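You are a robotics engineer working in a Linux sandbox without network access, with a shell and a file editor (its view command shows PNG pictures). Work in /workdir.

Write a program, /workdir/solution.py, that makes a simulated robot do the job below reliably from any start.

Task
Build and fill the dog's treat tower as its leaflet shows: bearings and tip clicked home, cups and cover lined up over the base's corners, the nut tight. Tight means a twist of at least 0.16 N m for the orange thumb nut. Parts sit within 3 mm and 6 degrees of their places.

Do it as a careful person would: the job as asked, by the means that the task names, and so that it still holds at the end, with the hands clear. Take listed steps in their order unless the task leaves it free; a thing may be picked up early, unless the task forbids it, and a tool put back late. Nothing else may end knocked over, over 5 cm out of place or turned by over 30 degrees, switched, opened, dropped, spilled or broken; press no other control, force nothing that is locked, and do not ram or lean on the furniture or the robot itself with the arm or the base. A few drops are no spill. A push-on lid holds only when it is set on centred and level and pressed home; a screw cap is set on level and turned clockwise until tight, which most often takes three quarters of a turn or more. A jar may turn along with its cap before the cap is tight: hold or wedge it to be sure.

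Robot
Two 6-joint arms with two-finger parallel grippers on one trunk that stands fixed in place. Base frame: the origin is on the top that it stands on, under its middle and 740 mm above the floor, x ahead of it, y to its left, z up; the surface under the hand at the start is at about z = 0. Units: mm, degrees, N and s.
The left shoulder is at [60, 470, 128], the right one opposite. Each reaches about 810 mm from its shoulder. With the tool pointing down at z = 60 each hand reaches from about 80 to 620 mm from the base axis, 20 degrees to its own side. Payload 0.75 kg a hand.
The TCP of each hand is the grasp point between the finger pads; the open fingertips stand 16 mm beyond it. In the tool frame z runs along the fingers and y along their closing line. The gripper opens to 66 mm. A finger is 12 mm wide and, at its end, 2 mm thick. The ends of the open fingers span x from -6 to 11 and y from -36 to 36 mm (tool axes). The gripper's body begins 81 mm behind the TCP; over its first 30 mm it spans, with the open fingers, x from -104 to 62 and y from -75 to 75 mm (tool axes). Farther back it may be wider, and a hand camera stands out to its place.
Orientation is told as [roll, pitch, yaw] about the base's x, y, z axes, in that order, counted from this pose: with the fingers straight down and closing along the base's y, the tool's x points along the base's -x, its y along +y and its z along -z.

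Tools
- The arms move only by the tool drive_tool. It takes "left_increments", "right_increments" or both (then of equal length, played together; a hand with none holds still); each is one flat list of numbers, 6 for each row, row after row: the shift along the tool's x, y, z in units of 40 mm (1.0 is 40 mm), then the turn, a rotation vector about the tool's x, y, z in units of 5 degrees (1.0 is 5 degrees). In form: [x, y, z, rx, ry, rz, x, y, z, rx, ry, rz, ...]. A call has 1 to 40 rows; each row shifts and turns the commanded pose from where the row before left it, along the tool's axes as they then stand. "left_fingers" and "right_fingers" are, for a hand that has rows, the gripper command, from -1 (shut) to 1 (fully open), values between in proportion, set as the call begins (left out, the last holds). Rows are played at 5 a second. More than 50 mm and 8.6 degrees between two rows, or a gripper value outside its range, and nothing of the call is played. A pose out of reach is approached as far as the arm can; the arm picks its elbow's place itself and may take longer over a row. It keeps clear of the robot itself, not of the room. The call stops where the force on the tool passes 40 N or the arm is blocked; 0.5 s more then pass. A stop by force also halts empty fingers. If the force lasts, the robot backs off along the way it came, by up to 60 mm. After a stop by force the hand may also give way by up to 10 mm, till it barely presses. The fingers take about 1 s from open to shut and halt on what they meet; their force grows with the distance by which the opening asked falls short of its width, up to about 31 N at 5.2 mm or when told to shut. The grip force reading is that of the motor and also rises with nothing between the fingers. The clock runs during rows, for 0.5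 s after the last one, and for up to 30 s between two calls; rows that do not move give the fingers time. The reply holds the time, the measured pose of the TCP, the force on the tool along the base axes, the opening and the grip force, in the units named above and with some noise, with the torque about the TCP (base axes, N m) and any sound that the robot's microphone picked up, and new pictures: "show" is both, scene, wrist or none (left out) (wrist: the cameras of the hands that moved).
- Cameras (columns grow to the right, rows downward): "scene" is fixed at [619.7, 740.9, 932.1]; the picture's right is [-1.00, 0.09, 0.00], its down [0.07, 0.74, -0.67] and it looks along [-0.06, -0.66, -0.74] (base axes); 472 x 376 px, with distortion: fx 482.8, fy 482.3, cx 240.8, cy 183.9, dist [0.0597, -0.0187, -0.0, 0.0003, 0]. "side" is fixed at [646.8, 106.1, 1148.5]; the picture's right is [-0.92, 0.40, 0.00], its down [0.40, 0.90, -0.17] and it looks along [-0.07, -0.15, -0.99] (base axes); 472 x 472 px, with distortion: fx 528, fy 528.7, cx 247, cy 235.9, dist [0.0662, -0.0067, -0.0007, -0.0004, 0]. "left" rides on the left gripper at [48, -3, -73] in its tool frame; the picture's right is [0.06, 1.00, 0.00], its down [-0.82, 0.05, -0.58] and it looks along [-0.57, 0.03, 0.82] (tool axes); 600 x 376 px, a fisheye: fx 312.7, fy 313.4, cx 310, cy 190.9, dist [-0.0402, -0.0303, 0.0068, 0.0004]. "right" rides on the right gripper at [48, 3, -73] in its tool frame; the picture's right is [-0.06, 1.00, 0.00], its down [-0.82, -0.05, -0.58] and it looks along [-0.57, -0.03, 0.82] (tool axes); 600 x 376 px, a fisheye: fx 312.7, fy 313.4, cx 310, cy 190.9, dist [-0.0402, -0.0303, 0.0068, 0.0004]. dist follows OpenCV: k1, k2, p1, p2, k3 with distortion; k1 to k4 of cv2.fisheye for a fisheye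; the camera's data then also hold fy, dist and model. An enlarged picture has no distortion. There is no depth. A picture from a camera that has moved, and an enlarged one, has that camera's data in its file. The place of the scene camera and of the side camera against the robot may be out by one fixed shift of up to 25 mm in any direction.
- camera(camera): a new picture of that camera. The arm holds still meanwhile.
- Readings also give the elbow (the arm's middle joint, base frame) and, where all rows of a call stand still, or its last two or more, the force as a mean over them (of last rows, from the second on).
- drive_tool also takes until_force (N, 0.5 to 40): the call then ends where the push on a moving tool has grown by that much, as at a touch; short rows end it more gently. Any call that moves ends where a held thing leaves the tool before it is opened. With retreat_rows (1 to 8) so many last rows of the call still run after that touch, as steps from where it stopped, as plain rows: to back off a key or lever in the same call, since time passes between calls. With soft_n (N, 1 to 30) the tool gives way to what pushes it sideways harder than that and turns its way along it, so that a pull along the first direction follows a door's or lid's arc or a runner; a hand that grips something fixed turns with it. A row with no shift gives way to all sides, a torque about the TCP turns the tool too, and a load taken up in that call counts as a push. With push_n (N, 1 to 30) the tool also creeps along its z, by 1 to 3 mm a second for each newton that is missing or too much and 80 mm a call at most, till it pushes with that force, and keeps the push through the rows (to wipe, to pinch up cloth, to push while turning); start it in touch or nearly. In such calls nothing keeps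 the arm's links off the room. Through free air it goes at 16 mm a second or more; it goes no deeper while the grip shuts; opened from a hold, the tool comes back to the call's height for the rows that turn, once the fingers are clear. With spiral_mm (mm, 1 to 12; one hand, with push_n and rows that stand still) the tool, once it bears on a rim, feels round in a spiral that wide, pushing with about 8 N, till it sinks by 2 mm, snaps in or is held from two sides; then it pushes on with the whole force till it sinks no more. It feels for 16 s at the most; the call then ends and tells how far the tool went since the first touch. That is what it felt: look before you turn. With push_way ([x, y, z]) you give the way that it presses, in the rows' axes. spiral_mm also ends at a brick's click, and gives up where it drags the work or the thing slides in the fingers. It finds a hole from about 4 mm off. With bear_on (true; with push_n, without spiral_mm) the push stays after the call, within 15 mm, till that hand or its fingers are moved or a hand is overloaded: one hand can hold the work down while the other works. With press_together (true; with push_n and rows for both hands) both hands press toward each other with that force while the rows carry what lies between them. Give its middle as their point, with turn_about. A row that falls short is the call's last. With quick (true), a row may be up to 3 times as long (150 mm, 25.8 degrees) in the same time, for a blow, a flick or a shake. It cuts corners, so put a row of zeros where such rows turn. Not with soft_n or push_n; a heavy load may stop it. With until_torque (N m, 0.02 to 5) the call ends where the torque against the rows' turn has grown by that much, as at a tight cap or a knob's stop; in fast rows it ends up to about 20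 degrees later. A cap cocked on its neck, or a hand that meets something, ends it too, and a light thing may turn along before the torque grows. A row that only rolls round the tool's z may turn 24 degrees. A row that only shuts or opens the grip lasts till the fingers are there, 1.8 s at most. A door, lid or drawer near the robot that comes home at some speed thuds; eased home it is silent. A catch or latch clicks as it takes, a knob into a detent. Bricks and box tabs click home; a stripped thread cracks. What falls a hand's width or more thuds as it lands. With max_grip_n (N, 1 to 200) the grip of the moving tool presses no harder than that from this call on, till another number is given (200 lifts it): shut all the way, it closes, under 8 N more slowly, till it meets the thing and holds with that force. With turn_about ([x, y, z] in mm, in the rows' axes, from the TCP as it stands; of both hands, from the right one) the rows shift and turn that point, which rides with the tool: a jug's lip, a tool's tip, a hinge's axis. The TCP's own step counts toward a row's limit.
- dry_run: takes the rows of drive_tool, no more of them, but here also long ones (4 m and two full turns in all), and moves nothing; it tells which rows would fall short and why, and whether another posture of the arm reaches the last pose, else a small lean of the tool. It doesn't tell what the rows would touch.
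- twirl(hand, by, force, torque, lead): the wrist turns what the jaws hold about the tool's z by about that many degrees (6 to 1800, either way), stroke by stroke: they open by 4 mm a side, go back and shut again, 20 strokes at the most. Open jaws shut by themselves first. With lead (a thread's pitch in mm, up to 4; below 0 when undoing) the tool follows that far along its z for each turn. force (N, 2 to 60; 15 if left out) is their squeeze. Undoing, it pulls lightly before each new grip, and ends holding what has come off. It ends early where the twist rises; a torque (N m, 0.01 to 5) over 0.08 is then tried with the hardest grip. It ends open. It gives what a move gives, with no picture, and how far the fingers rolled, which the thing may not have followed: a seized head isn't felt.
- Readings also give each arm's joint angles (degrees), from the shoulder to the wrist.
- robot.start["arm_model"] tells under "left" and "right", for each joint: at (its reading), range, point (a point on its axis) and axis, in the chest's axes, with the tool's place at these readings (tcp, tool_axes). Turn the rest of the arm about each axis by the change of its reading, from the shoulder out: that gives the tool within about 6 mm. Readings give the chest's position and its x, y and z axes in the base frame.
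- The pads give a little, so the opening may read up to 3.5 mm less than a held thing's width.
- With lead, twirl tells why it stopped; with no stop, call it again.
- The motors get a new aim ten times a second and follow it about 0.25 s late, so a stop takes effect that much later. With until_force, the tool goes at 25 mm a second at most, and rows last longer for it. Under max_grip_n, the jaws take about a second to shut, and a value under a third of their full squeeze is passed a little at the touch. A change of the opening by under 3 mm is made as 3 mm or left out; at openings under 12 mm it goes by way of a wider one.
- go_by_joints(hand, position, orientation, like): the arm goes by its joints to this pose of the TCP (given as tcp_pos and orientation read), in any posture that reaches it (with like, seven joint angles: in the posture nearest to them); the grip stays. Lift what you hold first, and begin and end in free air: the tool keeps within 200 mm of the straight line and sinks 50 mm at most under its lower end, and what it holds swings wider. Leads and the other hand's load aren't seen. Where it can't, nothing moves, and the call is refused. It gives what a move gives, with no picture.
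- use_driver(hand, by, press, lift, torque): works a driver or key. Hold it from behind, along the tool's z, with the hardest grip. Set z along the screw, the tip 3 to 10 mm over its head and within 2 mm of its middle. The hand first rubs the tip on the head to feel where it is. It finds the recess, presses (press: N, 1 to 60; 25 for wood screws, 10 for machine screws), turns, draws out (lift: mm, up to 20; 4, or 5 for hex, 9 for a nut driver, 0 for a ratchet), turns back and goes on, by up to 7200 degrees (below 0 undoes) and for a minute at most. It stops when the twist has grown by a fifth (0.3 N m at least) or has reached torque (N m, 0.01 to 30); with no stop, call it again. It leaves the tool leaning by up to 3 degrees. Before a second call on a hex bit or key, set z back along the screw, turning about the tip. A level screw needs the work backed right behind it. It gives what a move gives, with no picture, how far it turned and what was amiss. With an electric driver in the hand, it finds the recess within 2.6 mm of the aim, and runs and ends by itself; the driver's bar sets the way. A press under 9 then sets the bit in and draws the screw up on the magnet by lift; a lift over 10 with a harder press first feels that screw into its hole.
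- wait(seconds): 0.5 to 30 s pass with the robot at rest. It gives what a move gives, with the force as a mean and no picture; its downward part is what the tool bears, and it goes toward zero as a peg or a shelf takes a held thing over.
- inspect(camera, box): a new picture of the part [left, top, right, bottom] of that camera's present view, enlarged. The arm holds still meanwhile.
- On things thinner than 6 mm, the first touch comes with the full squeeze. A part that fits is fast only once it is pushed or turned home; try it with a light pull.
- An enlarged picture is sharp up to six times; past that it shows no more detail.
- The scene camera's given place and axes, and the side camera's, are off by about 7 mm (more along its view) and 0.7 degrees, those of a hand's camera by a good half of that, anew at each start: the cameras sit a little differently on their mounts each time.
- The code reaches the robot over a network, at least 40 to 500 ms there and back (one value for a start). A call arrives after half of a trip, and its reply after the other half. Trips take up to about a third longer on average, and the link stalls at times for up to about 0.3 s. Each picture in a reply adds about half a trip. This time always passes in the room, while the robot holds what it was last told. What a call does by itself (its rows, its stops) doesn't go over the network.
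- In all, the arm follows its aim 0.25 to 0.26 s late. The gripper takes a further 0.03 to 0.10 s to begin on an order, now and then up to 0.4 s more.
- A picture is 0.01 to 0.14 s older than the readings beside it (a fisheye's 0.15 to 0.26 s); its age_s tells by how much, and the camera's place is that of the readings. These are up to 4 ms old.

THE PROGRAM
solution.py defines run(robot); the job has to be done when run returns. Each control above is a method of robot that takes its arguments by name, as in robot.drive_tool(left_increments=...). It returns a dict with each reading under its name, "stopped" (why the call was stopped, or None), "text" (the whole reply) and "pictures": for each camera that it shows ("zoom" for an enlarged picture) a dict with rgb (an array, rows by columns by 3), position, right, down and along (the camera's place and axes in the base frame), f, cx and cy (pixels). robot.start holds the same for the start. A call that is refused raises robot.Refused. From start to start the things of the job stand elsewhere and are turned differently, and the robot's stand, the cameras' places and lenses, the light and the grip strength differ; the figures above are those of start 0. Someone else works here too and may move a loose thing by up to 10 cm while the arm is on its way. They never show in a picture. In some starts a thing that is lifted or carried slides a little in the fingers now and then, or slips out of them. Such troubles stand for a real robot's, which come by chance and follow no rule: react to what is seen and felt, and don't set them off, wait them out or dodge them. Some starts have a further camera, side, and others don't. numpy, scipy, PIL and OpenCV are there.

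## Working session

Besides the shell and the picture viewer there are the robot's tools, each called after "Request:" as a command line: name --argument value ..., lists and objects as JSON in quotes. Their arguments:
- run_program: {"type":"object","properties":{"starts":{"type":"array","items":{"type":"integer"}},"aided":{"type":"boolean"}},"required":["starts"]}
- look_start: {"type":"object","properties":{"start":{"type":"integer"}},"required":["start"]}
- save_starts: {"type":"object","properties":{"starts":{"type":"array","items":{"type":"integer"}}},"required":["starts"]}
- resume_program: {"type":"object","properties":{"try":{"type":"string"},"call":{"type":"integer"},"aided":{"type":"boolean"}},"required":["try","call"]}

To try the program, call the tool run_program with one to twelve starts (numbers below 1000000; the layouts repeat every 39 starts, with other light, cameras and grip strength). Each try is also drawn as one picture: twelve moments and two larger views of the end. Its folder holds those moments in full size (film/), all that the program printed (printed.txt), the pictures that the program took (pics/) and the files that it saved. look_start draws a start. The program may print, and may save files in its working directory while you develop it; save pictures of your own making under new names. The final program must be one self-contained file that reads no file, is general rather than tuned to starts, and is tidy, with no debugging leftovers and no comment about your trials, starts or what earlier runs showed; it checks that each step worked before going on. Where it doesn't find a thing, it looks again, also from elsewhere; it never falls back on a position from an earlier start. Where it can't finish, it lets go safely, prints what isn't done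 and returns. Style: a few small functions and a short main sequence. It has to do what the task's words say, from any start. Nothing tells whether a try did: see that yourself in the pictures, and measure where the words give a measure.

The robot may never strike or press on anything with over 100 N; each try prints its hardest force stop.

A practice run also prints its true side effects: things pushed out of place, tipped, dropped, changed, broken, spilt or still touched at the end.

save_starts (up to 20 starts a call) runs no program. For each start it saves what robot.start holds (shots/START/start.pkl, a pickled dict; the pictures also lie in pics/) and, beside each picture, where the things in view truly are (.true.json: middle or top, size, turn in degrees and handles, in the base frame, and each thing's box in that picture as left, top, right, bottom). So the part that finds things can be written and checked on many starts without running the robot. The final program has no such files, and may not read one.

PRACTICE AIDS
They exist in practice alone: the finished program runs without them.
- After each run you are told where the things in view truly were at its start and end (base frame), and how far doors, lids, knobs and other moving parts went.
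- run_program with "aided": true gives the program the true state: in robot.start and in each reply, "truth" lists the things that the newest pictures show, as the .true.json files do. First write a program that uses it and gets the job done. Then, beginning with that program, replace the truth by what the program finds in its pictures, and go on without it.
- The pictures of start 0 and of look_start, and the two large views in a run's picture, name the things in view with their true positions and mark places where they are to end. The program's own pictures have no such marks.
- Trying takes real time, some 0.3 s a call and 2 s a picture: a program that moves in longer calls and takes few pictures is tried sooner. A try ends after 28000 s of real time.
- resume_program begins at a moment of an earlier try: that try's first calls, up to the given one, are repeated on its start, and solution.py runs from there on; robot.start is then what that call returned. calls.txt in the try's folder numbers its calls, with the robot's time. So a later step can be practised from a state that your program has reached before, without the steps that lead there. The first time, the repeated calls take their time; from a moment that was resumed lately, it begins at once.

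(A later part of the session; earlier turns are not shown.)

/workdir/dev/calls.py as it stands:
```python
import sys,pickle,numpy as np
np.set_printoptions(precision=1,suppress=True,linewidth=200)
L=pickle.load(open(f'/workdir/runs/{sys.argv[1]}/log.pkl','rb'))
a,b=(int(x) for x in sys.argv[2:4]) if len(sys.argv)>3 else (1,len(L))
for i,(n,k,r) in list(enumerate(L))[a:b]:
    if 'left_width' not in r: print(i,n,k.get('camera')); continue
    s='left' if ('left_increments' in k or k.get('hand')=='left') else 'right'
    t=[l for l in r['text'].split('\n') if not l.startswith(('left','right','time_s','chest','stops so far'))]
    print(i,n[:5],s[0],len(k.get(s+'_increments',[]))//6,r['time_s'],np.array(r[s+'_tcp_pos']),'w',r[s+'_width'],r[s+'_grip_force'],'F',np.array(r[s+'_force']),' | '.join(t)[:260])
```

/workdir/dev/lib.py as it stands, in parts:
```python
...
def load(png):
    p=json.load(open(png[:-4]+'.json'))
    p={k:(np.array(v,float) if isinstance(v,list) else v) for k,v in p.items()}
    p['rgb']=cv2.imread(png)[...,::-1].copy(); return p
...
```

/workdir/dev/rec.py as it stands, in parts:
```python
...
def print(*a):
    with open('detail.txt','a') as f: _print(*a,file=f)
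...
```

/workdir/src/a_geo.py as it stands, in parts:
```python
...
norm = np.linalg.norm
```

Request:
run_program --starts '[3002,3005,3008,3009,3012,3013,3014,3015,3016,3017]' --aided true

```text
start 3002: the program ran to its end; ended at 1513 s after 904 calls; force stops 0; side effects: none; picture: runs/050_start3002/film.png
truly, at the start (base frame, mm): cup tier middle [601.0, -170.0, 19.0], turned 90.0 degrees; liver treat middle [625.0, 195.0, 17.0], turned 90.0 degrees; liver treat middle [570.0, 255.0, 17.0], turned 140.0 degrees; liver treat middle [515.0, 315.0, 17.0], turned -170.0 degrees; cup tier middle [455.0, -315.0, 19.0], turned 90.0 degrees; spinach treat middle [570.0, 195.0, 17.0], turned 115.0 degrees; spinach treat middle [515.0, 255.0, 17.0], turned 165.0 degrees; spinach treat middle [625.0, 315.0, 17.0], turned -145.0 degrees; cup tier middle [601.0, -315.0, 19.0], turned 90.0 degrees; oat treat middle [515.0, 195.0, 17.0], turned 140.0 degrees; oat treat middle [625.0, 255.0, 17.0], turned -170.0 degrees; oat treat middle [570.0, 315.0, 17.0], turned -120.0 degrees; treat tower cover middle [455.0, -170.0, 17.0], turned 90.0 degrees; skate bearing middle [430.0, 180.0, 19.0], turned 90.0 degrees; skate bearing middle [430.0, 240.0, 19.0], turned 90.0 degrees; skate bearing middle [430.0, 300.0, 19.0], turned 90.0 degrees
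truly, at the end (base frame, mm): cup tier middle [492.0, -9.0, 31.0], turned 90.0 degrees; liver treat middle [527.0, -48.0, 32.0], turned 57.0 degrees; liver treat middle [528.0, 32.0, 32.0], turned 137.0 degrees; liver treat middle [457.0, -9.0, 32.0], turned -165.0 degrees; cup tier middle [493.0, -9.0, 52.0], turned 90.0 degrees; spinach treat middle [528.0, -50.0, 53.0], turned 105.0 degrees; spinach treat middle [528.0, 33.0, 53.0], turned -180.0 degrees; spinach treat middle [455.0, -7.0, 53.0], turned -171.0 degrees; cup tier middle [493.0, -9.0, 73.0], turned 89.0 degrees; oat treat middle [529.0, -51.0, 74.0], turned 134.0 degrees; oat treat middle [528.0, 33.0, 74.0], turned 173.0 degrees; oat treat middle [456.0, -8.0, 74.0], turned -127.0 degrees; treat tower cover middle [492.0, -9.0, 92.0], turned 90.0 degrees; skate bearing middle [504.0, -9.0, 39.0], turned 129.0 degrees; skate bearing middle [505.0, -9.0, 60.0], turned 111.0 degrees; skate bearing middle [505.0, -9.0, 81.0], turned 98.0 degrees
SUMMARY from 13:47:16, 2802 s {'go_by_joints': 69, 'drive_tool': 2253, 'camera': 29, 'inspect': 389} cpu 66: 18 parts, worst 0.38

start 3005: the program ran to its end; ended at 1330 s after 913 calls; force stops 0; side effects: none; picture: runs/050_start3005/film.png
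truly, at the start (base frame, mm): cup tier middle [601.0, -170.0, 19.0], turned 90.0 degrees; liver treat middle [625.0, 195.0, 17.0], turned 90.0 degrees; liver treat middle [570.0, 255.0, 17.0], turned 140.0 degrees; liver treat middle [515.0, 315.0, 17.0], turned -170.0 degrees; cup tier middle [455.0, -315.0, 19.0], turned 90.0 degrees; spinach treat middle [570.0, 195.0, 17.0], turned 115.0 degrees; spinach treat middle [515.0, 255.0, 17.0], turned 165.0 degrees; spinach treat middle [625.0, 315.0, 17.0], turned -145.0 degrees; cup tier middle [601.0, -315.0, 19.0], turned 90.0 degrees; oat treat middle [515.0, 195.0, 17.0], turned 140.0 degrees; oat treat middle [625.0, 255.0, 17.0], turned -170.0 degrees; oat treat middle [570.0, 315.0, 17.0], turned -120.0 degrees; treat tower cover middle [455.0, -170.0, 17.0], turned 90.0 degrees; skate bearing middle [430.0, 180.0, 19.0], turned 90.0 degrees; skate bearing middle [430.0, 240.0, 19.0], turned 90.0 degrees; skate bearing middle [430.0, 300.0, 19.0], turned 90.0 degrees
truly, at the end (base frame, mm): cup tier middle [493.0, -9.0, 31.0], turned 90.0 degrees; liver treat middle [531.0, -52.0, 32.0], turned 54.0 degrees; liver treat middle [529.0, 32.0, 32.0], turned 135.0 degrees; liver treat middle [457.0, -8.0, 32.0], turned -169.0 degrees; cup tier middle [493.0, -9.0, 52.0], turned 90.0 degrees; spinach treat middle [528.0, -52.0, 52.0], turned 91.0 degrees; spinach treat middle [528.0, 32.0, 53.0], turned 176.0 degrees; spinach treat middle [457.0, -9.0, 53.0], turned -175.0 degrees; cup tier middle [493.0, -9.0, 73.0], turned 89.0 degrees; oat treat middle [527.0, -52.0, 73.0], turned 131.0 degrees; oat treat middle [529.0, 33.0, 74.0], turned 177.0 degrees; oat treat middle [457.0, -8.0, 74.0], turned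 -132.0 degrees; treat tower cover middle [493.0, -9.0, 92.0], turned 90.0 degrees; skate bearing middle [505.0, -9.0, 39.0], turned 119.0 degrees; skate bearing middle [505.0, -9.0, 60.0], turned 109.0 degrees; skate bearing middle [505.0, -9.0, 81.0], turned 98.0 degrees
SUMMARY from 13:46:46, 2580 s {'go_by_joints': 60, 'drive_tool': 2148, 'camera': 27, 'inspect': 282} cpu 68: 18 parts, worst 0.48

start 3008: the program ran to its end; ended at 1151 s after 803 calls; force stops 0; side effects: none; picture: runs/050_start3008/film.png
truly, at the start (base frame, mm): cup tier middle [601.0, -170.0, 19.0], turned 90.0 degrees; liver treat middle [625.0, 195.0, 17.0], turned 90.0 degrees; liver treat middle [570.0, 255.0, 17.0], turned 140.0 degrees; liver treat middle [515.0, 315.0, 17.0], turned -170.0 degrees; cup tier middle [455.0, -315.0, 19.0], turned 90.0 degrees; spinach treat middle [570.0, 195.0, 17.0], turned 115.0 degrees; spinach treat middle [515.0, 255.0, 17.0], turned 165.0 degrees; spinach treat middle [625.0, 315.0, 17.0], turned -145.0 degrees; cup tier middle [601.0, -315.0, 19.0], turned 90.0 degrees; oat treat middle [515.0, 195.0, 17.0], turned 140.0 degrees; oat treat middle [625.0, 255.0, 17.0], turned -170.0 degrees; oat treat middle [570.0, 315.0, 17.0], turned -120.0 degrees; treat tower cover middle [455.0, -170.0, 17.0], turned 90.0 degrees; skate bearing middle [430.0, 180.0, 19.0], turned 90.0 degrees; skate bearing middle [430.0, 240.0, 19.0], turned 90.0 degrees; skate bearing middle [430.0, 300.0, 19.0], turned 90.0 degrees
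truly, at the end (base frame, mm): cup tier middle [492.0, -9.0, 31.0], turned 90.0 degrees; liver treat middle [530.0, -55.0, 32.0], turned 56.0 degrees; liver treat middle [527.0, 32.0, 32.0], turned 135.0 degrees; liver treat middle [455.0, -9.0, 32.0], turned -167.0 degrees; cup tier middle [492.0, -9.0, 52.0], turned 90.0 degrees; spinach treat middle [528.0, -51.0, 52.0], turned 94.0 degrees; spinach treat middle [527.0, 33.0, 53.0], turned 177.0 degrees; spinach treat middle [457.0, -9.0, 53.0], turned -172.0 degrees; cup tier middle [492.0, -10.0, 73.0], turned 97.0 degrees; oat treat middle [538.0, -44.0, 78.0], turned -156.0 degrees; oat treat middle [522.0, 34.0, 74.0], turned 178.0 degrees; oat treat middle [460.0, -14.0, 74.0], turned -125.0 degrees; treat tower cover middle [492.0, -10.0, 94.0], turned 96.0 degrees; skate bearing middle [504.0, -9.0, 39.0], turned 121.0 degrees; skate bearing middle [504.0, -9.0, 60.0], turned 112.0 degrees; skate bearing middle [504.0, -9.0, 81.0], turned 104.0 degrees
SUMMARY from 13:47:16, 2024 s {'go_by_joints': 42, 'drive_tool': 1609, 'camera': 31, 'inspect': 279} cpu 65: 18 parts, worst 0.41 | BIND  | STOP 491  the held thing left the tool; | SLIP oat [ 23.34 -41.06 123.92] | TROUBLE the cups can't be lined up in cover

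start 3009: the program ran to its end; ended at 2076 s after 1165 calls; force stops 0; side effects: none; picture: runs/050_start3009/film.png
truly, at the start (base frame, mm): cup tier middle [601.0, -170.0, 19.0], turned 90.0 degrees; liver treat middle [625.0, 195.0, 17.0], turned 90.0 degrees; liver treat middle [570.0, 255.0, 17.0], turned 140.0 degrees; liver treat middle [515.0, 315.0, 17.0], turned -170.0 degrees; cup tier middle [455.0, -315.0, 19.0], turned 90.0 degrees; spinach treat middle [570.0, 195.0, 17.0], turned 115.0 degrees; spinach treat middle [515.0, 255.0, 17.0], turned 165.0 degrees; spinach treat middle [625.0, 315.0, 17.0], turned -145.0 degrees; cup tier middle [601.0, -315.0, 19.0], turned 90.0 degrees; oat treat middle [515.0, 195.0, 17.0], turned 140.0 degrees; oat treat middle [625.0, 255.0, 17.0], turned -170.0 degrees; oat treat middle [570.0, 315.0, 17.0], turned -120.0 degrees; treat tower cover middle [455.0, -170.0, 17.0], turned 90.0 degrees; skate bearing middle [430.0, 180.0, 19.0], turned 90.0 degrees; skate bearing middle [430.0, 240.0, 19.0], turned 90.0 degrees; skate bearing middle [430.0, 300.0, 19.0], turned 90.0 degrees
truly, at the end (base frame, mm): cup tier middle [494.0, -11.0, 31.0], turned 90.0 degrees; liver treat middle [532.0, -55.0, 32.0], turned 56.0 degrees; liver treat middle [530.0, 30.0, 32.0], turned 137.0 degrees; liver treat middle [457.0, -12.0, 32.0], turned -166.0 degrees; cup tier middle [494.0, -10.0, 52.0], turned 85.0 degrees; spinach treat middle [529.0, -57.0, 52.0], turned 91.0 degrees; spinach treat middle [532.0, 29.0, 53.0], turned 174.0 degrees; spinach treat middle [458.0, -8.0, 53.0], turned -175.0 degrees; cup tier middle [494.0, -11.0, 73.0], turned 87.0 degrees; oat treat middle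 [528.0, -56.0, 73.0], turned 131.0 degrees; oat treat middle [533.0, 25.0, 74.0], turned 168.0 degrees; oat treat middle [459.0, -7.0, 74.0], turned -136.0 degrees; treat tower cover middle [512.0, -1.0, 92.0], turned -33.0 degrees; skate bearing middle [506.0, -11.0, 39.0], turned 119.0 degrees; skate bearing middle [506.0, -11.0, 60.0], turned 108.0 degrees; skate bearing middle [506.0, -11.0, 81.0], turned 94.0 degrees
SUMMARY from 13:47:57, 3707 s {'go_by_joints': 84, 'drive_tool': 3067, 'camera': 33, 'inspect': 438} cpu 90: 18 parts, worst 0.42 | TROUBLE the cups can't be lined up in nut

start 3012: the program ran to its end; ended at 1398 s after 899 calls; force stops 0; side effects: none; picture: runs/050_start3012/film.png
truly, at the start (base frame, mm): cup tier middle [601.0, -170.0, 19.0], turned 90.0 degrees; liver treat middle [625.0, 195.0, 17.0], turned 90.0 degrees; liver treat middle [570.0, 255.0, 17.0], turned 140.0 degrees; liver treat middle [515.0, 315.0, 17.0], turned -170.0 degrees; cup tier middle [455.0, -315.0, 19.0], turned 90.0 degrees; spinach treat middle [570.0, 195.0, 17.0], turned 115.0 degrees; spinach treat middle [515.0, 255.0, 17.0], turned 165.0 degrees; spinach treat middle [625.0, 315.0, 17.0], turned -145.0 degrees; cup tier middle [601.0, -315.0, 19.0], turned 90.0 degrees; oat treat middle [515.0, 195.0, 17.0], turned 140.0 degrees; oat treat middle [625.0, 255.0, 17.0], turned -170.0 degrees; oat treat middle [570.0, 315.0, 17.0], turned -120.0 degrees; treat tower cover middle [455.0, -170.0, 17.0], turned 90.0 degrees; skate bearing middle [430.0, 180.0, 19.0], turned 90.0 degrees; skate bearing middle [430.0, 240.0, 19.0], turned 90.0 degrees; skate bearing middle [430.0, 300.0, 19.0], turned 90.0 degrees
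truly, at the end (base frame, mm): cup tier middle [493.0, -9.0, 31.0], turned 90.0 degrees; liver treat middle [527.0, -51.0, 32.0], turned 54.0 degrees; liver treat middle [527.0, 33.0, 32.0], turned 134.0 degrees; liver treat middle [456.0, -9.0, 32.0], turned -170.0 degrees; cup tier middle [493.0, -8.0, 52.0], turned 88.0 degrees; spinach treat middle [528.0, -51.0, 53.0], turned 91.0 degrees; spinach treat middle [528.0, 33.0, 53.0], turned 176.0 degrees; spinach treat middle [456.0, -7.0, 53.0], turned -176.0 degrees; cup tier middle [493.0, -9.0, 73.0], turned 89.0 degrees; oat treat middle [528.0, -51.0, 74.0], turned 132.0 degrees; oat treat middle [528.0, 34.0, 74.0], turned 171.0 degrees; oat treat middle [457.0, -7.0, 74.0], turned -133.0 degrees; treat tower cover middle [493.0, -9.0, 92.0], turned 90.0 degrees; skate bearing middle [505.0, -9.0, 39.0], turned 106.0 degrees; skate bearing middle [505.0, -9.0, 60.0], turned 103.0 degrees; skate bearing middle [505.0, -9.0, 81.0], turned 99.0 degrees
SUMMARY from 13:46:48, 2716 s {'go_by_joints': 64, 'drive_tool': 2158, 'camera': 27, 'inspect': 405} cpu 67: 18 parts, worst 0.30

start 3013: the program ran to its end; ended at 1799 s after 905 calls; force stops 0; side effects: none; picture: runs/050_start3013/film.png
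truly, at the start (base frame, mm): cup tier middle [601.0, -170.0, 19.0], turned 90.0 degrees; liver treat middle [625.0, 195.0, 17.0], turned 90.0 degrees; liver treat middle [570.0, 255.0, 17.0], turned 140.0 degrees; liver treat middle [515.0, 315.0, 17.0], turned -170.0 degrees; cup tier middle [455.0, -315.0, 19.0], turned 90.0 degrees; spinach treat middle [570.0, 195.0, 17.0], turned 115.0 degrees; spinach treat middle [515.0, 255.0, 17.0], turned 165.0 degrees; spinach treat middle [625.0, 315.0, 17.0], turned -145.0 degrees; cup tier middle [601.0, -315.0, 19.0], turned 90.0 degrees; oat treat middle [515.0, 195.0, 17.0], turned 140.0 degrees; oat treat middle [625.0, 255.0, 17.0], turned -170.0 degrees; oat treat middle [570.0, 315.0, 17.0], turned -120.0 degrees; treat tower cover middle [455.0, -170.0, 17.0], turned 90.0 degrees; skate bearing middle [430.0, 180.0, 19.0], turned 90.0 degrees; skate bearing middle [430.0, 240.0, 19.0], turned 90.0 degrees; skate bearing middle [430.0, 300.0, 19.0], turned 90.0 degrees
truly, at the end (base frame, mm): cup tier middle [493.0, -10.0, 31.0], turned 88.0 degrees; liver treat middle [527.0, -54.0, 32.0], turned 52.0 degrees; liver treat middle [529.0, 30.0, 32.0], turned 135.0 degrees; liver treat middle [456.0, -9.0, 32.0], turned -166.0 degrees; cup tier middle [493.0, -10.0, 52.0], turned 89.0 degrees; spinach treat middle [528.0, -53.0, 53.0], turned 95.0 degrees; spinach treat middle [529.0, 30.0, 53.0], turned 177.0 degrees; spinach treat middle [456.0, -8.0, 53.0], turned -172.0 degrees; cup tier middle [493.0, -10.0, 73.0], turned 88.0 degrees; oat treat middle [533.0, -51.0, 74.0], turned 109.0 degrees; oat treat middle [530.0, 31.0, 74.0], turned 171.0 degrees; oat treat middle [458.0, -9.0, 74.0], turned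 -132.0 degrees; treat tower cover middle [493.0, -10.0, 92.0], turned 89.0 degrees; skate bearing middle [505.0, -10.0, 39.0], turned 121.0 degrees; skate bearing middle [505.0, -10.0, 60.0], turned 110.0 degrees; skate bearing middle [505.0, -10.0, 81.0], turned 100.0 degrees
SUMMARY from 13:46:43, 3168 s {'go_by_joints': 84, 'drive_tool': 2472, 'camera': 35, 'inspect': 515} cpu 68: 18 parts, worst 0.45 | STOP 480  the held thing left the tool; | SLIP oat [ 22.93 -41.   119.31]

start 3014: the program ran to its end; ended at 1516 s after 898 calls; force stops 0; side effects: none; picture: runs/050_start3014/film.png
truly, at the start (base frame, mm): cup tier middle [601.0, -170.0, 19.0], turned 90.0 degrees; liver treat middle [625.0, 195.0, 17.0], turned 90.0 degrees; liver treat middle [570.0, 255.0, 17.0], turned 140.0 degrees; liver treat middle [515.0, 315.0, 17.0], turned -170.0 degrees; cup tier middle [455.0, -315.0, 19.0], turned 90.0 degrees; spinach treat middle [570.0, 195.0, 17.0], turned 115.0 degrees; spinach treat middle [515.0, 255.0, 17.0], turned 165.0 degrees; spinach treat middle [625.0, 315.0, 17.0], turned -145.0 degrees; cup tier middle [601.0, -315.0, 19.0], turned 90.0 degrees; oat treat middle [515.0, 195.0, 17.0], turned 140.0 degrees; oat treat middle [625.0, 255.0, 17.0], turned -170.0 degrees; oat treat middle [570.0, 315.0, 17.0], turned -120.0 degrees; treat tower cover middle [455.0, -170.0, 17.0], turned 90.0 degrees; skate bearing middle [430.0, 180.0, 19.0], turned 90.0 degrees; skate bearing middle [430.0, 240.0, 19.0], turned 90.0 degrees; skate bearing middle [430.0, 300.0, 19.0], turned 90.0 degrees
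truly, at the end (base frame, mm): cup tier middle [493.0, -8.0, 31.0], turned 90.0 degrees; liver treat middle [530.0, -49.0, 32.0], turned 56.0 degrees; liver treat middle [528.0, 33.0, 32.0], turned 137.0 degrees; liver treat middle [457.0, -8.0, 32.0], turned -166.0 degrees; cup tier middle [493.0, -8.0, 52.0], turned 90.0 degrees; spinach treat middle [527.0, -49.0, 53.0], turned 95.0 degrees; spinach treat middle [529.0, 33.0, 53.0], turned 179.0 degrees; spinach treat middle [457.0, -9.0, 53.0], turned -172.0 degrees; cup tier middle [493.0, -8.0, 73.0], turned 90.0 degrees; oat treat middle [530.0, -51.0, 74.0], turned 135.0 degrees; oat treat middle [529.0, 34.0, 74.0], turned 173.0 degrees; oat treat middle [457.0, -8.0, 74.0], turned -129.0 degrees; treat tower cover middle [493.0, -9.0, 92.0], turned 90.0 degrees; skate bearing middle [505.0, -8.0, 39.0], turned 117.0 degrees; skate bearing middle [505.0, -8.0, 60.0], turned 106.0 degrees; skate bearing middle [505.0, -8.0, 81.0], turned 97.0 degrees
SUMMARY from 13:47:12, 2774 s {'go_by_joints': 70, 'drive_tool': 2219, 'camera': 28, 'inspect': 395} cpu 66: 18 parts, worst 0.43

start 3015: the program ran to its end; ended at 1588 s after 936 calls; force stops 0; side effects: none; picture: runs/050_start3015/film.png
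truly, at the start (base frame, mm): cup tier middle [601.0, -170.0, 19.0], turned 90.0 degrees; liver treat middle [625.0, 195.0, 17.0], turned 90.0 degrees; liver treat middle [570.0, 255.0, 17.0], turned 140.0 degrees; liver treat middle [515.0, 315.0, 17.0], turned -170.0 degrees; cup tier middle [455.0, -315.0, 19.0], turned 90.0 degrees; spinach treat middle [570.0, 195.0, 17.0], turned 115.0 degrees; spinach treat middle [515.0, 255.0, 17.0], turned 165.0 degrees; spinach treat middle [625.0, 315.0, 17.0], turned -145.0 degrees; cup tier middle [601.0, -315.0, 19.0], turned 90.0 degrees; oat treat middle [515.0, 195.0, 17.0], turned 140.0 degrees; oat treat middle [625.0, 255.0, 17.0], turned -170.0 degrees; oat treat middle [570.0, 315.0, 17.0], turned -120.0 degrees; treat tower cover middle [455.0, -170.0, 17.0], turned 90.0 degrees; skate bearing middle [430.0, 180.0, 19.0], turned 90.0 degrees; skate bearing middle [430.0, 240.0, 19.0], turned 90.0 degrees; skate bearing middle [430.0, 300.0, 19.0], turned 90.0 degrees
truly, at the end (base frame, mm): cup tier middle [493.0, -9.0, 31.0], turned 88.0 degrees; liver treat middle [529.0, -51.0, 32.0], turned 55.0 degrees; liver treat middle [534.0, 32.0, 32.0], turned 130.0 degrees; liver treat middle [462.0, -9.0, 32.0], turned -145.0 degrees; cup tier middle [510.0, -20.0, 52.0], turned -152.0 degrees; spinach treat middle [527.0, -53.0, 52.0], turned 90.0 degrees; spinach treat middle [529.0, 30.0, 53.0], turned -179.0 degrees; spinach treat middle [456.0, -6.0, 53.0], turned -172.0 degrees; cup tier middle [493.0, -9.0, 73.0], turned 88.0 degrees; oat treat middle [527.0, -53.0, 73.0], turned 132.0 degrees; oat treat middle [530.0, 31.0, 74.0], turned 170.0 degrees; oat treat middle [457.0, -9.0, 74.0],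 turned -132.0 degrees; treat tower cover middle [493.0, -10.0, 92.0], turned 89.0 degrees; skate bearing middle [505.0, -10.0, 39.0], turned 122.0 degrees; skate bearing middle [505.0, -10.0, 60.0], turned 113.0 degrees; skate bearing middle [505.0, -10.0, 81.0], turned 98.0 degrees
SUMMARY from 13:47:56, 2840 s {'go_by_joints': 71, 'drive_tool': 2260, 'camera': 28, 'inspect': 420} cpu 68: 18 parts, worst 0.33

start 3016: the program ran to its end; ended at 1703 s after 910 calls; force stops 0; side effects: none; picture: runs/050_start3016/film.png
truly, at the start (base frame, mm): cup tier middle [601.0, -170.0, 19.0], turned 90.0 degrees; liver treat middle [625.0, 195.0, 17.0], turned 90.0 degrees; liver treat middle [570.0, 255.0, 17.0], turned 140.0 degrees; liver treat middle [515.0, 315.0, 17.0], turned -170.0 degrees; cup tier middle [455.0, -315.0, 19.0], turned 90.0 degrees; spinach treat middle [570.0, 195.0, 17.0], turned 115.0 degrees; spinach treat middle [515.0, 255.0, 17.0], turned 165.0 degrees; spinach treat middle [625.0, 315.0, 17.0], turned -145.0 degrees; cup tier middle [601.0, -315.0, 19.0], turned 90.0 degrees; oat treat middle [515.0, 195.0, 17.0], turned 140.0 degrees; oat treat middle [625.0, 255.0, 17.0], turned -170.0 degrees; oat treat middle [570.0, 315.0, 17.0], turned -120.0 degrees; treat tower cover middle [455.0, -170.0, 17.0], turned 90.0 degrees; skate bearing middle [430.0, 180.0, 19.0], turned 90.0 degrees; skate bearing middle [430.0, 240.0, 19.0], turned 90.0 degrees; skate bearing middle [430.0, 300.0, 19.0], turned 90.0 degrees
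truly, at the end (base frame, mm): cup tier middle [492.0, -9.0, 31.0], turned 89.0 degrees; liver treat middle [527.0, -52.0, 32.0], turned 55.0 degrees; liver treat middle [528.0, 31.0, 32.0], turned 133.0 degrees; liver treat middle [456.0, -9.0, 32.0], turned -169.0 degrees; cup tier middle [492.0, -9.0, 52.0], turned 88.0 degrees; spinach treat middle [527.0, -53.0, 53.0], turned 88.0 degrees; spinach treat middle [529.0, 31.0, 53.0], turned 174.0 degrees; spinach treat middle [455.0, -7.0, 53.0], turned -176.0 degrees; cup tier middle [492.0, -9.0, 73.0], turned 90.0 degrees; oat treat middle [528.0, -51.0, 74.0], turned 131.0 degrees; oat treat middle [527.0, 31.0, 74.0], turned 171.0 degrees; oat treat middle [456.0, -7.0, 74.0], turned -134.0 degrees; treat tower cover middle [492.0, -9.0, 92.0], turned 88.0 degrees; skate bearing middle [504.0, -9.0, 39.0], turned 115.0 degrees; skate bearing middle [504.0, -9.0, 60.0], turned 112.0 degrees; skate bearing middle [504.0, -10.0, 81.0], turned 99.0 degrees
SUMMARY from 13:46:47, 3035 s {'go_by_joints': 80, 'drive_tool': 2420, 'camera': 31, 'inspect': 443} cpu 66: 18 parts, worst 0.45

start 3017: the program ran to its end; ended at 1707 s after 917 calls; force stops 0; side effects: none; picture: runs/050_start3017/film.png
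truly, at the start (base frame, mm): cup tier middle [601.0, -170.0, 19.0], turned 90.0 degrees; liver treat middle [625.0, 195.0, 17.0], turned 90.0 degrees; liver treat middle [570.0, 255.0, 17.0], turned 140.0 degrees; liver treat middle [515.0, 315.0, 17.0], turned -170.0 degrees; cup tier middle [455.0, -315.0, 19.0], turned 90.0 degrees; spinach treat middle [570.0, 195.0, 17.0], turned 115.0 degrees; spinach treat middle [515.0, 255.0, 17.0], turned 165.0 degrees; spinach treat middle [625.0, 315.0, 17.0], turned -145.0 degrees; cup tier middle [601.0, -315.0, 19.0], turned 90.0 degrees; oat treat middle [515.0, 195.0, 17.0], turned 140.0 degrees; oat treat middle [625.0, 255.0, 17.0], turned -170.0 degrees; oat treat middle [570.0, 315.0, 17.0], turned -120.0 degrees; treat tower cover middle [455.0, -170.0, 17.0], turned 90.0 degrees; skate bearing middle [430.0, 180.0, 19.0], turned 90.0 degrees; skate bearing middle [430.0, 240.0, 19.0], turned 90.0 degrees; skate bearing middle [430.0, 300.0, 19.0], turned 90.0 degrees
truly, at the end (base frame, mm): cup tier middle [492.0, -9.0, 31.0], turned 88.0 degrees; liver treat middle [526.0, -52.0, 32.0], turned 55.0 degrees; liver treat middle [527.0, 31.0, 32.0], turned 139.0 degrees; liver treat middle [456.0, -8.0, 32.0], turned -168.0 degrees; cup tier middle [492.0, -9.0, 52.0], turned 88.0 degrees; spinach treat middle [525.0, -52.0, 53.0], turned 98.0 degrees; spinach treat middle [528.0, 31.0, 53.0], turned -180.0 degrees; spinach treat middle [455.0, -7.0, 53.0], turned -169.0 degrees; cup tier middle [492.0, -9.0, 73.0], turned 88.0 degrees; oat treat middle [527.0, -50.0, 74.0], turned 136.0 degrees; oat treat middle [526.0, 32.0, 74.0], turned 175.0 degrees; oat treat middle [456.0, -7.0, 74.0], turned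 -128.0 degrees; treat tower cover middle [492.0, -10.0, 92.0], turned 90.0 degrees; skate bearing middle [504.0, -9.0, 39.0], turned 114.0 degrees; skate bearing middle [504.0, -10.0, 60.0], turned 105.0 degrees; skate bearing middle [504.0, -10.0, 81.0], turned 96.0 degrees
SUMMARY from 13:47:17, 3057 s {'go_by_joints': 79, 'drive_tool': 2417, 'camera': 34, 'inspect': 466} cpu 67: 18 parts, worst 0.38
```

```bash
cd /workdir
grep -n -A200 "^# cover" runs/050_start3009/detail.txt | grep -v "^.*-twist" | sed -E 's/TRUTH ([0-9]+).*(cup\([0-9,-]*73\|[^)]*\)).*(tre\(.*)$/TRUTH \1 \2 \3/' | cut -c1-190 | head -60; grep "^twist" runs/050_start3009/detail.txt | head -20 | tr '\n' ';'; grep "^yaws" runs/050_start3009/detail.txt | tail -15 | cut -c15-70
```

```text
278:# cover call 580
279-d063 sight nut 0.73 [-0.6   0.16  1.93  0.    0.    0.  ] [0.73]
280-way {'room': np.float64(14.5)}
281-d064 align nut [0.75 0.52] [ 0.03  1.33  0.61  0.06  0.22 -0.  ] at [  0.15   3.14 120.46] cams [ 0.1  0.6 -0. ] [ 0.4  0.2 -0.2]
282-TRUTH 597 cup(492,-10,73|90) tre(493,-9,92|90)
283-peck off [ 0.06 -0.29  0.3 ] w 28.0 F [ 2.2 -1.2  1.4] 
284-TRUTH 598 cup(492,-10,73|90) tre(493,-9,92|90)
285-TRUTH 599 cup(492,-10,73|90) tre(493,-9,92|90)
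286-TRUTH 603 cup(492,-9,73|90) tre(493,-9,92|90)
287-d065 align nut [0.78 0.48] [-0.2  -0.59 -0.8  -0.19 -0.22 -0.  ] at [ -0.57  -0.38 104.08] cams [-0.4 -0.2 -0.6] [ 0.5 -0.  -0.2]
288-TRUTH 605 cup(492,-9,73|90) tre(492,-9,92|90)
289-TRUTH 606 cup(492,-9,73|90) tre(492,-9,92|90)
290-d066 align nut [0.6  0.54] [-0.03  0.21  1.29 -0.02  0.28 -0.  ] at [-0.03  0.21 93.29] cams [0.9 0.1 0.9] [ 0.4  0.6 -0.6]
291-TRUTH 618 cup(494,-10,73|90) tre(494,-10,92|90)
293-TRUTH 619 cup(494,-10,73|90) tre(494,-10,92|90)
294-TRUTH 620 cup(494,-10,73|91) tre(494,-14,92|106)
295-TRUTH 622 cup(494,-10,73|91) tre(494,-14,92|106)
296-TRUTH 623 cup(494,-11,73|91) tre(494,-14,92|106)
298-TRUTH 624 cup(494,-11,73|91) tre(494,-14,92|106)
299-TRUTH 625 cup(494,-11,73|93) tre(498,-19,92|137)
300-TRUTH 627 cup(494,-11,73|93) tre(498,-19,92|137)
301-TRUTH 628 cup(494,-12,73|93) tre(498,-19,92|137)
303-TRUTH 630 cup(494,-12,73|97) tre(498,-20,92|140)
304-TRUTH 632 cup(494,-12,73|97) tre(498,-20,92|140)
305-TRUTH 633 cup(494,-12,73|97) tre(498,-20,92|140)
307-d067 align nut [0.65 0.61] [ 0.13  0.61 -2.69 -0.06  0.2  -0.  ] at [ 0.13  0.61 92.31] cams [-1.9  4.3 -1.4] [-1.4  2.  -0.4]
308-TRUTH 641 cup(494,-14,73|106) tre(500,-21,92|149)
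309-TRUTH 643 cup(494,-14,73|106) tre(500,-21,92|149)
310-TRUTH 644 cup(494,-14,73|106) tre(500,-21,92|149)
312-TRUTH 645 cup(494,-14,73|106) tre(500,-21,92|149)
313-TRUTH 646 cup(494,-15,73|109) tre(500,-21,92|151)
314-TRUTH 648 cup(494,-14,73|109) tre(500,-21,92|151)
315-TRUTH 649 cup(494,-15,73|109) tre(500,-22,92|151)
317-TRUTH 650 cup(494,-15,73|109) tre(500,-22,92|151)
318-TRUTH 651 cup(495,-17,73|118) tre(502,-23,92|160)
319-TRUTH 654 cup(496,-17,73|118) tre(502,-23,92|160)
321-TRUTH 656 cup(496,-18,73|121) tre(507,-24,92|-177)
322-TRUTH 659 cup(496,-18,73|121) tre(507,-24,92|-177)
324-TRUTH 660 cup(496,-18,73|121) tre(507,-24,92|-177)
325-d068 align nut [0.63 0.63] [ 0.06  0.36 -0.4  -0.11  0.13  0.  ] at [ 0.06  0.36 91.6 ] cams [-2.2  4.7 -1.8] [-2.2  2.7 -0.1]
326-TRUTH 667 cup(497,-19,73|125) tre(509,-24,92|-166)
327-TRUTH 669 cup(497,-19,73|125) tre(509,-24,92|-166)
328-TRUTH 670 cup(497,-19,73|125) tre(509,-24,92|-166)
330-TRUTH 671 cup(497,-19,73|125) tre(509,-24,92|-166)
331-TRUTH 672 cup(497,-19,73|126) tre(513,-22,92|-148)
332-TRUTH 675 cup(497,-19,73|126) tre(513,-22,92|-148)
334-TRUTH 676 cup(497,-19,73|126) tre(513,-22,92|-148)
335-TRUTH 677 cup(497,-19,73|126) tre(516,-20,92|-129)
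336-TRUTH 680 cup(497,-19,73|126) tre(516,-20,92|-129)
338-TRUTH 682 cup(497,-19,73|126) tre(516,-19,92|-126)
339-TRUTH 684 cup(497,-19,73|126) tre(516,-19,92|-126)
340-TRUTH 685 cup(497,-19,73|126) tre(516,-19,92|-126)
342-TRUTH 686 cup(497,-19,73|126) tre(516,-19,92|-126)
343-d069 align nut [0.61 0.66] [-0.15 -0.5  -1.    0.23  0.16 -0.  ] at [-0.15 -0.5  91.  ] cams [-2.8  3.5 -1.6] [-0.6  2.2 -0.9]
344-TRUTH 693 cup(497,-19,73|126) tre(518,-16,92|-109)
345-TRUTH 696 cup(497,-19,73|126) tre(518,-16,92|-109)
347-TRUTH 697 cup(497,-19,73|126) tre(518,-16,92|-109)
348-TRUTH 698 cup(497,-19,73|126) tre(518,-15,92|-105)
350-TRUTH 706 cup(497,-19,73|126) tre(518,-15,92|-105)
352-TRUTH 707 cup(497,-19,73|126) tre(518,-15,92|-105)
twist h 93.3 -48 -0.10 w 26.8;twist h 93.1 -48 -0.10 w 28.8;twist h 92.8 -48 -0.10 w 27.2;twist h 92.6 -48 -0.06 w 28.8;twist h 92.3 -48 0.06 w 27.2;twist h 92.1 -48 -0.05 w 28.8;twist h 91.8 -48 -0.06 w 27.2;twist h 91.6 -48 -0.11 w 28.8;twist h 91.6 -48 -0.06 w 27.2;twist h 91.4 -48 -0.10 w 28.8;twist h 91.1 -48 -0.10 w 27.2;twist h 90.9 -48 -0.07 w 28.8;twist h 91.0 -48 -0.07 w 27.2;twist h 90.8 -48 -0.06 w 28.8;twist h 90.5 -48 -0.11 w 27.2;twist h 90.3 -48 0.01 w 28.8;twist h 89.6 -48 -0.01 w 27.2;twist h 89.3 -48 -0.03 w 28.8;twist h 89.1 -48 -0.08 w 27.2;twist h 88.9 -48 0.01 w 28.8;array([ 0.54,  2.08, 13.53, 12.18]), 'h': np.float64(75.
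array([ 0.37,  1.87, -0.11, -1.36]), 'h': np.float64(75.
array([-0.96,  0.52, 10.94, 35.59]), 'h': np.float64(75.
array([ 0.91,  2.44, 12.8 , 37.5 ]), 'h': np.float64(75.
array([ 0.84,  2.42, 12.67, 10.  ]), 'h': np.float64(75.
array([ 0.72,  2.28, -0.79, -2.84]), 'h': np.float64(74.
array([-0.39, -1.3 , -3.09, -5.02]), 'h': np.float64(75.
array([-0.1 , -1.12, -5.56, -7.16]), 'h': np.float64(75.
array([-0.05, -0.96, -4.8 , -6.03]), 'h': np.float64(75.
array([ 0.05, -0.77, -4.51, -5.38]), 'h': np.float64(75.
array([-0.25, -0.97, -5.75, -6.23]), 'h': np.float64(75.
array([-0.1 , -5.19, -5.32, -4.82]), 'h': np.float64(75.
array([-0.19, -4.77, -3.94, -3.8 ]), 'h': np.float64(75.
array([ 0.09, -4.83, -3.66, -3.59]), 'h': np.float64(75.
array([-0.17, -3.1 , -1.75, -1.68]), 'h': np.float64(75.
```

```bash
cd /workdir && grep -E "^push" runs/050_start3002/detail.txt | cut -c1-120 | grep snap; echo; grep -v TRUTH runs/050_start3008/detail.txt | grep -A14 "^# pink_bearing" | cut -c1-180; echo;  grep -v TRUTH runs/050_start3013/detail.txt | grep -A8 "^# pink_bearing" | cut -c1-180; echo; grep -v TRUTH runs/050_start3015/detail.txt | grep -A22 "^# liver" | cut -c1-200; grep TRUTH runs/050_start3015/detail.txt | sed -n '6,24p' | cut -c1-150
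```

```text
push25 off [-0.29  0.36  0.63] w 13.9 F [ 1.8 -4.1 24.1] heard: snap
push25 off [-0.36  0.88  0.4 ] w 13.8 F [ 2.6 -3.2 24.9] heard: snap
push25 off [-0.54 -0.63  0.4 ] w 14.2 F [ 2.5 -3.7 25.4] heard: snap
push20 off [ 0.37 -0.23  0.1 ] w 16.8 F [ 5.3 -5.1 18.6] heard: snap

# pink_bearing call 483
d049 sight oat 0.50 [-2.33 -2.4   4.84  0.    0.    0.  ] [0.5]
way {'room': np.float64(34.7)}
STOP call 491 stopped in row 19 (left hand): the held thing left the tool; the commanded pose is now the measured one
SLIP {'kind': 'oat', 'at': array([ 23.34, -41.06, 123.92])}
d050 cup oat [0.31 0.45] lies [0.8 1.9] tier turned -0.2
d051 sight oat 0.66 [-1.28 -2.88  3.51  0.    0.    0.  ] [0.66]
way {'room': np.float64(25.6)}
d052 align oat [0.46 0.46] [-0.03  0.32 -1.15 -0.37  1.62 -0.  ] at [23.66 42.63 76.15] cams [-0.2  0.2 -0.8] [ 0.3  0.5 -0.5]
settle off [ 0.47 -0.77 -1.71] w 21.1 F [ 0.1 -0.5  2.2] 
settle off [-0.95  0.59 -0.72] w 21.1 F [-0.1 -1.7  1.6] 
settle off [-1.06 -0.45 -1.98] w 21.1 F [ 0.1 -0.4  1.1] 
settle off [0.18 0.46 0.33] w 21.1 F [0.6 0.7 1.7] 
release drop 4.4 tilt [2. 0.]
d053 cup oat [0.   0.66] lies [0.4 0.7] tier turned -0.0

# pink_bearing call 472
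d048 sight oat 0.55 [-1.83 -0.61  4.64  0.    0.    0.  ] [0.55]
way {'room': np.float64(34.9)}
STOP call 480 stopped in row 19 (left hand): the held thing left the tool; the commanded pose is now the measured one
SLIP {'kind': 'oat', 'at': array([ 22.93, -41.  , 119.31])}
d049 cup oat [0.94 1.  ] lies [5.1 2.4] tier turned -0.1
d050 sight oat 0.66 [-2.44 -2.23  4.39  0.    0.    0.  ] [0.66]
way {'room': np.float64(25.0)}
d051 align oat [0.62 0.38] [ 0.41  0.01 -0.12 -0.53  3.3   0.  ] at [23.1  42.59 77.2 ] cams [ 0.1 -0.2 -0.5] [ 0.2 -0.2 -0.4]

# liver_treats call 228
d021 sight yellow 0.73 [-0.64  1.34  0.25  0.    0.    0.21] [0.73 0.15 0.6  0.61 0.09 0.18 0.14]
way {'room': np.float64(9.0)}
d022 align yellow [0.61 0.55] [ 0.85 -0.86 -0.81  0.29  0.12 -0.56] at [ -0.38  -0.24 120.35] cams [ 0.2  0.6 -1. ] [ 0.7 -0.5 -1.5]
peck off [-0.18 -0.56 -0.72] w 40.8 F [-0.8 -0.6  1.2] 
d023 align yellow [0.66 0.55] [ 0.05  0.37 -0.41 -0.14  0.01 -0.  ] at [ -0.58  -0.54 105.62] cams [ 0.7  0.5 -1.1] [-0.   0.3 -1.8]
d024 align yellow [0.66 0.5 ] [ 0.07  0.13  0.56  0.2  -0.   -0.08] at [-0.34 -0.24 38.25] cams [ 0.8  0.  -0.4] [-0.1  0.1 -1. ]
d025 align yellow [0.73 0.76] [-0.13 -0.33  0.15  0.21  0.02  0.25] at [-0.13 -0.33 33.15] cams [ 1.7 -0.3 -0.2] [0.6 0.2 0.1]
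yaws {'yaws': array([-0.36,  0.25]), 'h': np.float64(33.1)}
# yellow_tier call 274
d026 sight bearing 1.00 [-0.06  1.05  2.91  0.    0.    0.  ] [1.  0.8]
way {'room': np.float64(31.7)}
d027 align bearing [1.   0.42] [ 0.99  0.58  0.05  0.45  0.61 -0.  ] at [ -2.27   0.54 118.59] cams [ 0.8  0.2 -0.9] [ 0.8  0.3 -0.4]
peck off [ 0.5   0.21 -0.87] w 20.9 F [ 0.7 -1.6  2.4] 
d028 align bearing [1.   0.38] [-0.51 -0.76 -0.45  0.16  0.02 -0.  ] at [ -0.43  -0.07 103.38] cams [-0.5 -0.7 -1.3] [0.7 0.3 0.1]
push10 off [ 2.09 -0.13  2.08] w 13.8 F [ 5.2 -5.1  9.8] 
push15 off [1.37 0.6  1.7 ] w 13.9 F [ 7.4 -7.4 13.3] 
push20 off [0.63 1.7  1.31] w 13.8 F [ 2.1 -2.9 18. ] 
push25 off [0.39 1.67 0.41] w 13.8 F [ 2.9 -3.6 22.2] heard: snap
d029 align bearing [0.83 0.82] [-0.18  0.17  0.22  0.08  0.23 -0.  ] at [-0.18  0.17 47.22] cams [0.9 0.9 0. ] [ 0.5  0.1 -0.7]
the bearing has clicked home at 47.2 mm
# yellow_bearing call 320
d030 sight spinach 0.53 [0.41 1.93 3.16 0.   0.   0.  ] [0.53]
TRUTH 65 cup(492,-10,128|90)
TRUTH 72 cup(492,-11,138|89)
TRUTH 73 cup(492,-11,135|90)
TRUTH 74 cup(493,-11,124|90)
TRUTH 75 cup(493,-11,123|90)
TRUTH 77 cup(493,-11,122|90)
TRUTH 81 cup(492,-11,109|90)
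TRUTH 82 cup(493,-10,95|90)
TRUTH 83 cup(493,-10,83|90)
TRUTH 84 cup(493,-10,70|90)
TRUTH 85 cup(493,-10,56|90)
TRUTH 86 cup(493,-10,44|90)
TRUTH 87 cup(493,-10,37|90)
TRUTH 88 cup(493,-10,36|90)
TRUTH 92 cup(493,-11,36|90)
TRUTH 94 cup(493,-11,32|90)
TRUTH 95 cup(493,-11,31|90)
TRUTH 125 cup(492,-10,31|90)
TRUTH 159 cup(492,-10,31|90) liv(530,-52,135|56)
```

```bash
cd /workdir && for s in 3008 3013 3012; do echo == $s; grep -E "align (liver|spinach|oat)" runs/050_start$s/detail.txt | cut -c6-120; done; python3 dev/calls.py 050_start3008 484 493 | cut -c1-150; python3 dev/calls.py 050_start3013 474 482 | cut -c1-150;  grep -E "TRUTH (49[0-2])" runs/050_start3008/detail.txt | grep -o "TRUTH [0-9]*\|oat([^)]*)" | tr '\n' ' '; python3 - <<'E'
import pickle,numpy as np
for r,a in (('050_start3008',491),('050_start3013',480)):
    L=pickle.load(open(f'/workdir/runs/{r}/log.pkl','rb'))
    k=L[a][1]; R=np.reshape(k['left_increments'],(-1,6)); print(len(R),np.round(np.linalg.norm(R[:,:3],axis=1)*40), L[a][2]['time_s']-L[a-1][2]['time_s'])
    print([ (i,np.round(l[2]['time_s'])) for i,l in enumerate(L) if l[2].get('stopped')])
E
```

```text
== 3008
align liver [0.76 0.44] [-0.31  1.2   1.    2.12  2.4  -0.  ] at [ 23.16 -42.   124.15] cams [0.1 0.4 0. ] [ 0.6 -0
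align liver [0.81 0.37] [ 0.43 -0.64  0.36  0.21  2.2  -0.  ] at [25.29 42.05 36.81] cams [-0.2 -0.2 -0.2] [ 0.1 -0
align liver [0.83 0.4 ] [-0.26  0.46  0.31  1.82  1.93  0.  ] at [-49.32  -0.65  36.53] cams [ 0.6 -1.2 -0.7] [-0.6
align spinach [0.74 0.61] [0.96 0.29 1.05 0.34 4.25 0.  ] at [ 25.37 -43.32 126.92] cams [ 0.9  0.8 -0.2] [ 0.6 -0.
align spinach [0.82 0.29] [-0.35 -0.83  0.17  1.93  2.64 -0.  ] at [21.27 40.35 56.92] cams [-0.3 -1.6 -0.6] [-0.2 
align spinach [0.72 0.48] [ 0.51 -0.27 -0.25 -1.17  3.96  0.  ] at [-48.12   0.43  57.02] cams [ 0.2  0.3 -0.6] [-0
align oat [0.46 0.46] [-0.03  0.32 -1.15 -0.37  1.62 -0.  ] at [23.66 42.63 76.15] cams [-0.2  0.2 -0.8] [ 0.3  0.5
align oat [0.59 0.52] [-0.24  0.5  -0.06 -1.12  4.69 -0.  ] at [-48.71  -0.63  77.91] cams [ 0.2  0.  -0.7] [ 0.2  
== 3013
align liver [0.69 0.47] [ 0.63  0.25  0.47  1.05  3.05 -0.  ] at [ 24.27 -40.78 122.29] cams [ 0.8 -0.1 -1. ] [ 1. 
align liver [0.82 0.33] [ 0.62  0.09  0.43  0.78  2.67 -0.  ] at [23.69 43.58 34.58] cams [ 0.5 -0.2 -0.5] [ 1.6  0
align liver [0.77 0.43] [-0.23  0.59  1.05  0.89  1.8  -0.  ] at [-50.17   1.35  35.26] cams [-0.7  0.5 -0.1] [0.9 
align spinach [0.7  0.67] [ 0.42 -0.04 -0.38 -1.01  4.22 -0.  ] at [ 25.49 -40.9  120.44] cams [ 0.2  0.2 -0.8] [ 1
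align spinach [0.84 0.29] [ 0.74  0.23  0.09  1.76  1.9  -0.  ] at [24.07 42.93 57.51] cams [ 0.5 -0.3 -0.8] [1.3 0
align spinach [0.85 0.44] [ 0.45 -0.34  0.23 -0.54  2.84  0.  ] at [-50.22  -1.44  56.25] cams [-0.3  0.3 -0.1] [0.
align oat [0.62 0.38] [ 0.41  0.01 -0.12 -0.53  3.3   0.  ] at [23.1  42.59 77.2 ] cams [ 0.1 -0.2 -0.5] [ 0.2 -0.2
align oat [0.72 0.27] [ 0.17  1.01  0.73  2.38  2.84 -0.  ] at [-49.54   0.2   77.38] cams [-0.2  0.7 -0. ] [-0.1  
== 3012
align liver [0.79 0.43] [ 1.13  1.54 -0.63  1.94  2.13 -0.  ] at [ 26.39 -40.75 116.59] cams [ 1.8  0.6 -1.2] [-0. 
align liver [0.77 0.28] [-0.38 -0.81  0.37  0.73  1.05 -0.  ] at [23.55 41.39 34.92] cams [-1.3 -0.3 -0.7] [ 0.4  0
align liver [0.84 0.42] [ 0.59 -0.85 -0.99  1.07  2.13 -0.  ] at [-51.    -0.67  34.77] cams [ 0.2 -0.6 -1.1] [-0.7
align spinach [0.69 0.59] [ 1.05  0.77 -1.45 -0.07  4.58 -0.  ] at [ 24.69 -40.56 122.61] cams [ 1.4  0.7 -1.9] [-0
align spinach [0.7  0.26] [-0.69 -0.7  -0.88 -0.52  1.98 -0.  ] at [24.28 40.39 53.55] cams [-1.9 -0.2 -1. ] [ 0.1 
align spinach [0.84 0.39] [ 0.97 -0.88 -0.47  1.67  2.11 -0.  ] at [-46.54   3.53  54.22] cams [ 0.9 -1.1 -1.1] [ 0
align oat [0.56 0.48] [ 0.66  1.71 -0.16  2.62  4.05 -0.  ] at [ 25.03 -41.15 121.4 ] cams [ 0.8  0.9 -1.3] [-0.   
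align oat [0.73 0.33] [-1.7  -0.82 -0.95  1.79  3.59  0.  ] at [20.67 42.4  76.92] cams [-1.7 -0.7 -1. ] [-0.2  1.2
align oat [0.74 0.34] [ 1.08 -0.12 -0.83  1.9   2.6   0.  ] at [-47.05   2.28  77.61] cams [ 0.7 -0.1 -0.8] [-0.3  
484 drive l 4 689.3 [456.7 161.4 198.3] w 36.0 0.1 F [-2.9  1.5 -1.5] 
485 drive l 12 692.5 [521.8 199.9  74.9] w 36.0 0.2 F [1.8 0.  2.1] 
486 go_by l 0 693.4 [521.1 199.8  74.1] w 36.0 0.1 F [-1.9  0.1  0. ] 
487 inspect left
488 drive l 9 696.1 [518.9 197.4  41.4] w 36.0 0.0 F [0.6 0.6 2.1] 
489 drive l 9 698.5 [519.1 197.4  41.3] w 21.1 3.7 F [ 0.9 -0.3  0.7] 
490 drive l 6 700.4 [519.  198.9  65.5] w 21.1 4.0 F [ 0.6 -0.6 -2.5] 
491 drive l 19 705.9 [533.2 -37.8 155.4] w 7.5 0.0 F [-4.4  4.7 -1.5] stopped in row 19 (left hand): the held thing left the tool; the commanded pose 
492 go_by r 0 706.7 [ 446.8 -167.6  214.8] w 65.9 0.0 F [1.4 0.7 1.1] 
474 drive l 12 912.5 [507.  188.7  67.6] w 35.9 0.1 F [ 0.6 -0.5  2.4] 
475 go_by l 0 913.7 [507.  188.9  67. ] w 35.9 0.0 F [ 0.3  0.  -1. ] 
476 inspect left
477 drive l 9 917.5 [503.7 185.6  32.2] w 35.9 0.0 F [ 0.  -0.6  1.5] 
478 drive l 9 920.3 [504.7 186.2  32.3] w 21.1 3.9 F [ 1.9 -0.2 -0.3] 
479 drive l 6 922.6 [505.  186.8  55.8] w 21.1 3.8 F [ 0.1 -0.4 -3.2] 
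480 drive l 19 928.3 [520.7 -54.8 149.2] w 0.0 7.7 F [-4.3  5.8 -2.1] stopped in row 19 (left hand): the held thing left the tool; the commanded pose 
481 go_by r 0 929.6 [ 442.8 -171.5  201.5] w 65.9 0.0 F [ 1.   1.  -0.3] 
TRUTH 491 oat(528,-47,79|-161/90) 19 [13. 24. 24. 24. 24. 24. 13. 24. 23. 23. 23. 14. 24. 24. 24. 24. 24. 23.
  0.] 5.5
[(491, np.float64(706.0))]
19 [14. 25. 25. 25. 25. 25. 13. 25. 23. 23. 23. 14. 24. 24. 24. 24. 24. 23.
  0.] 5.699999999999932
[(480, np.float64(928.0))]
```

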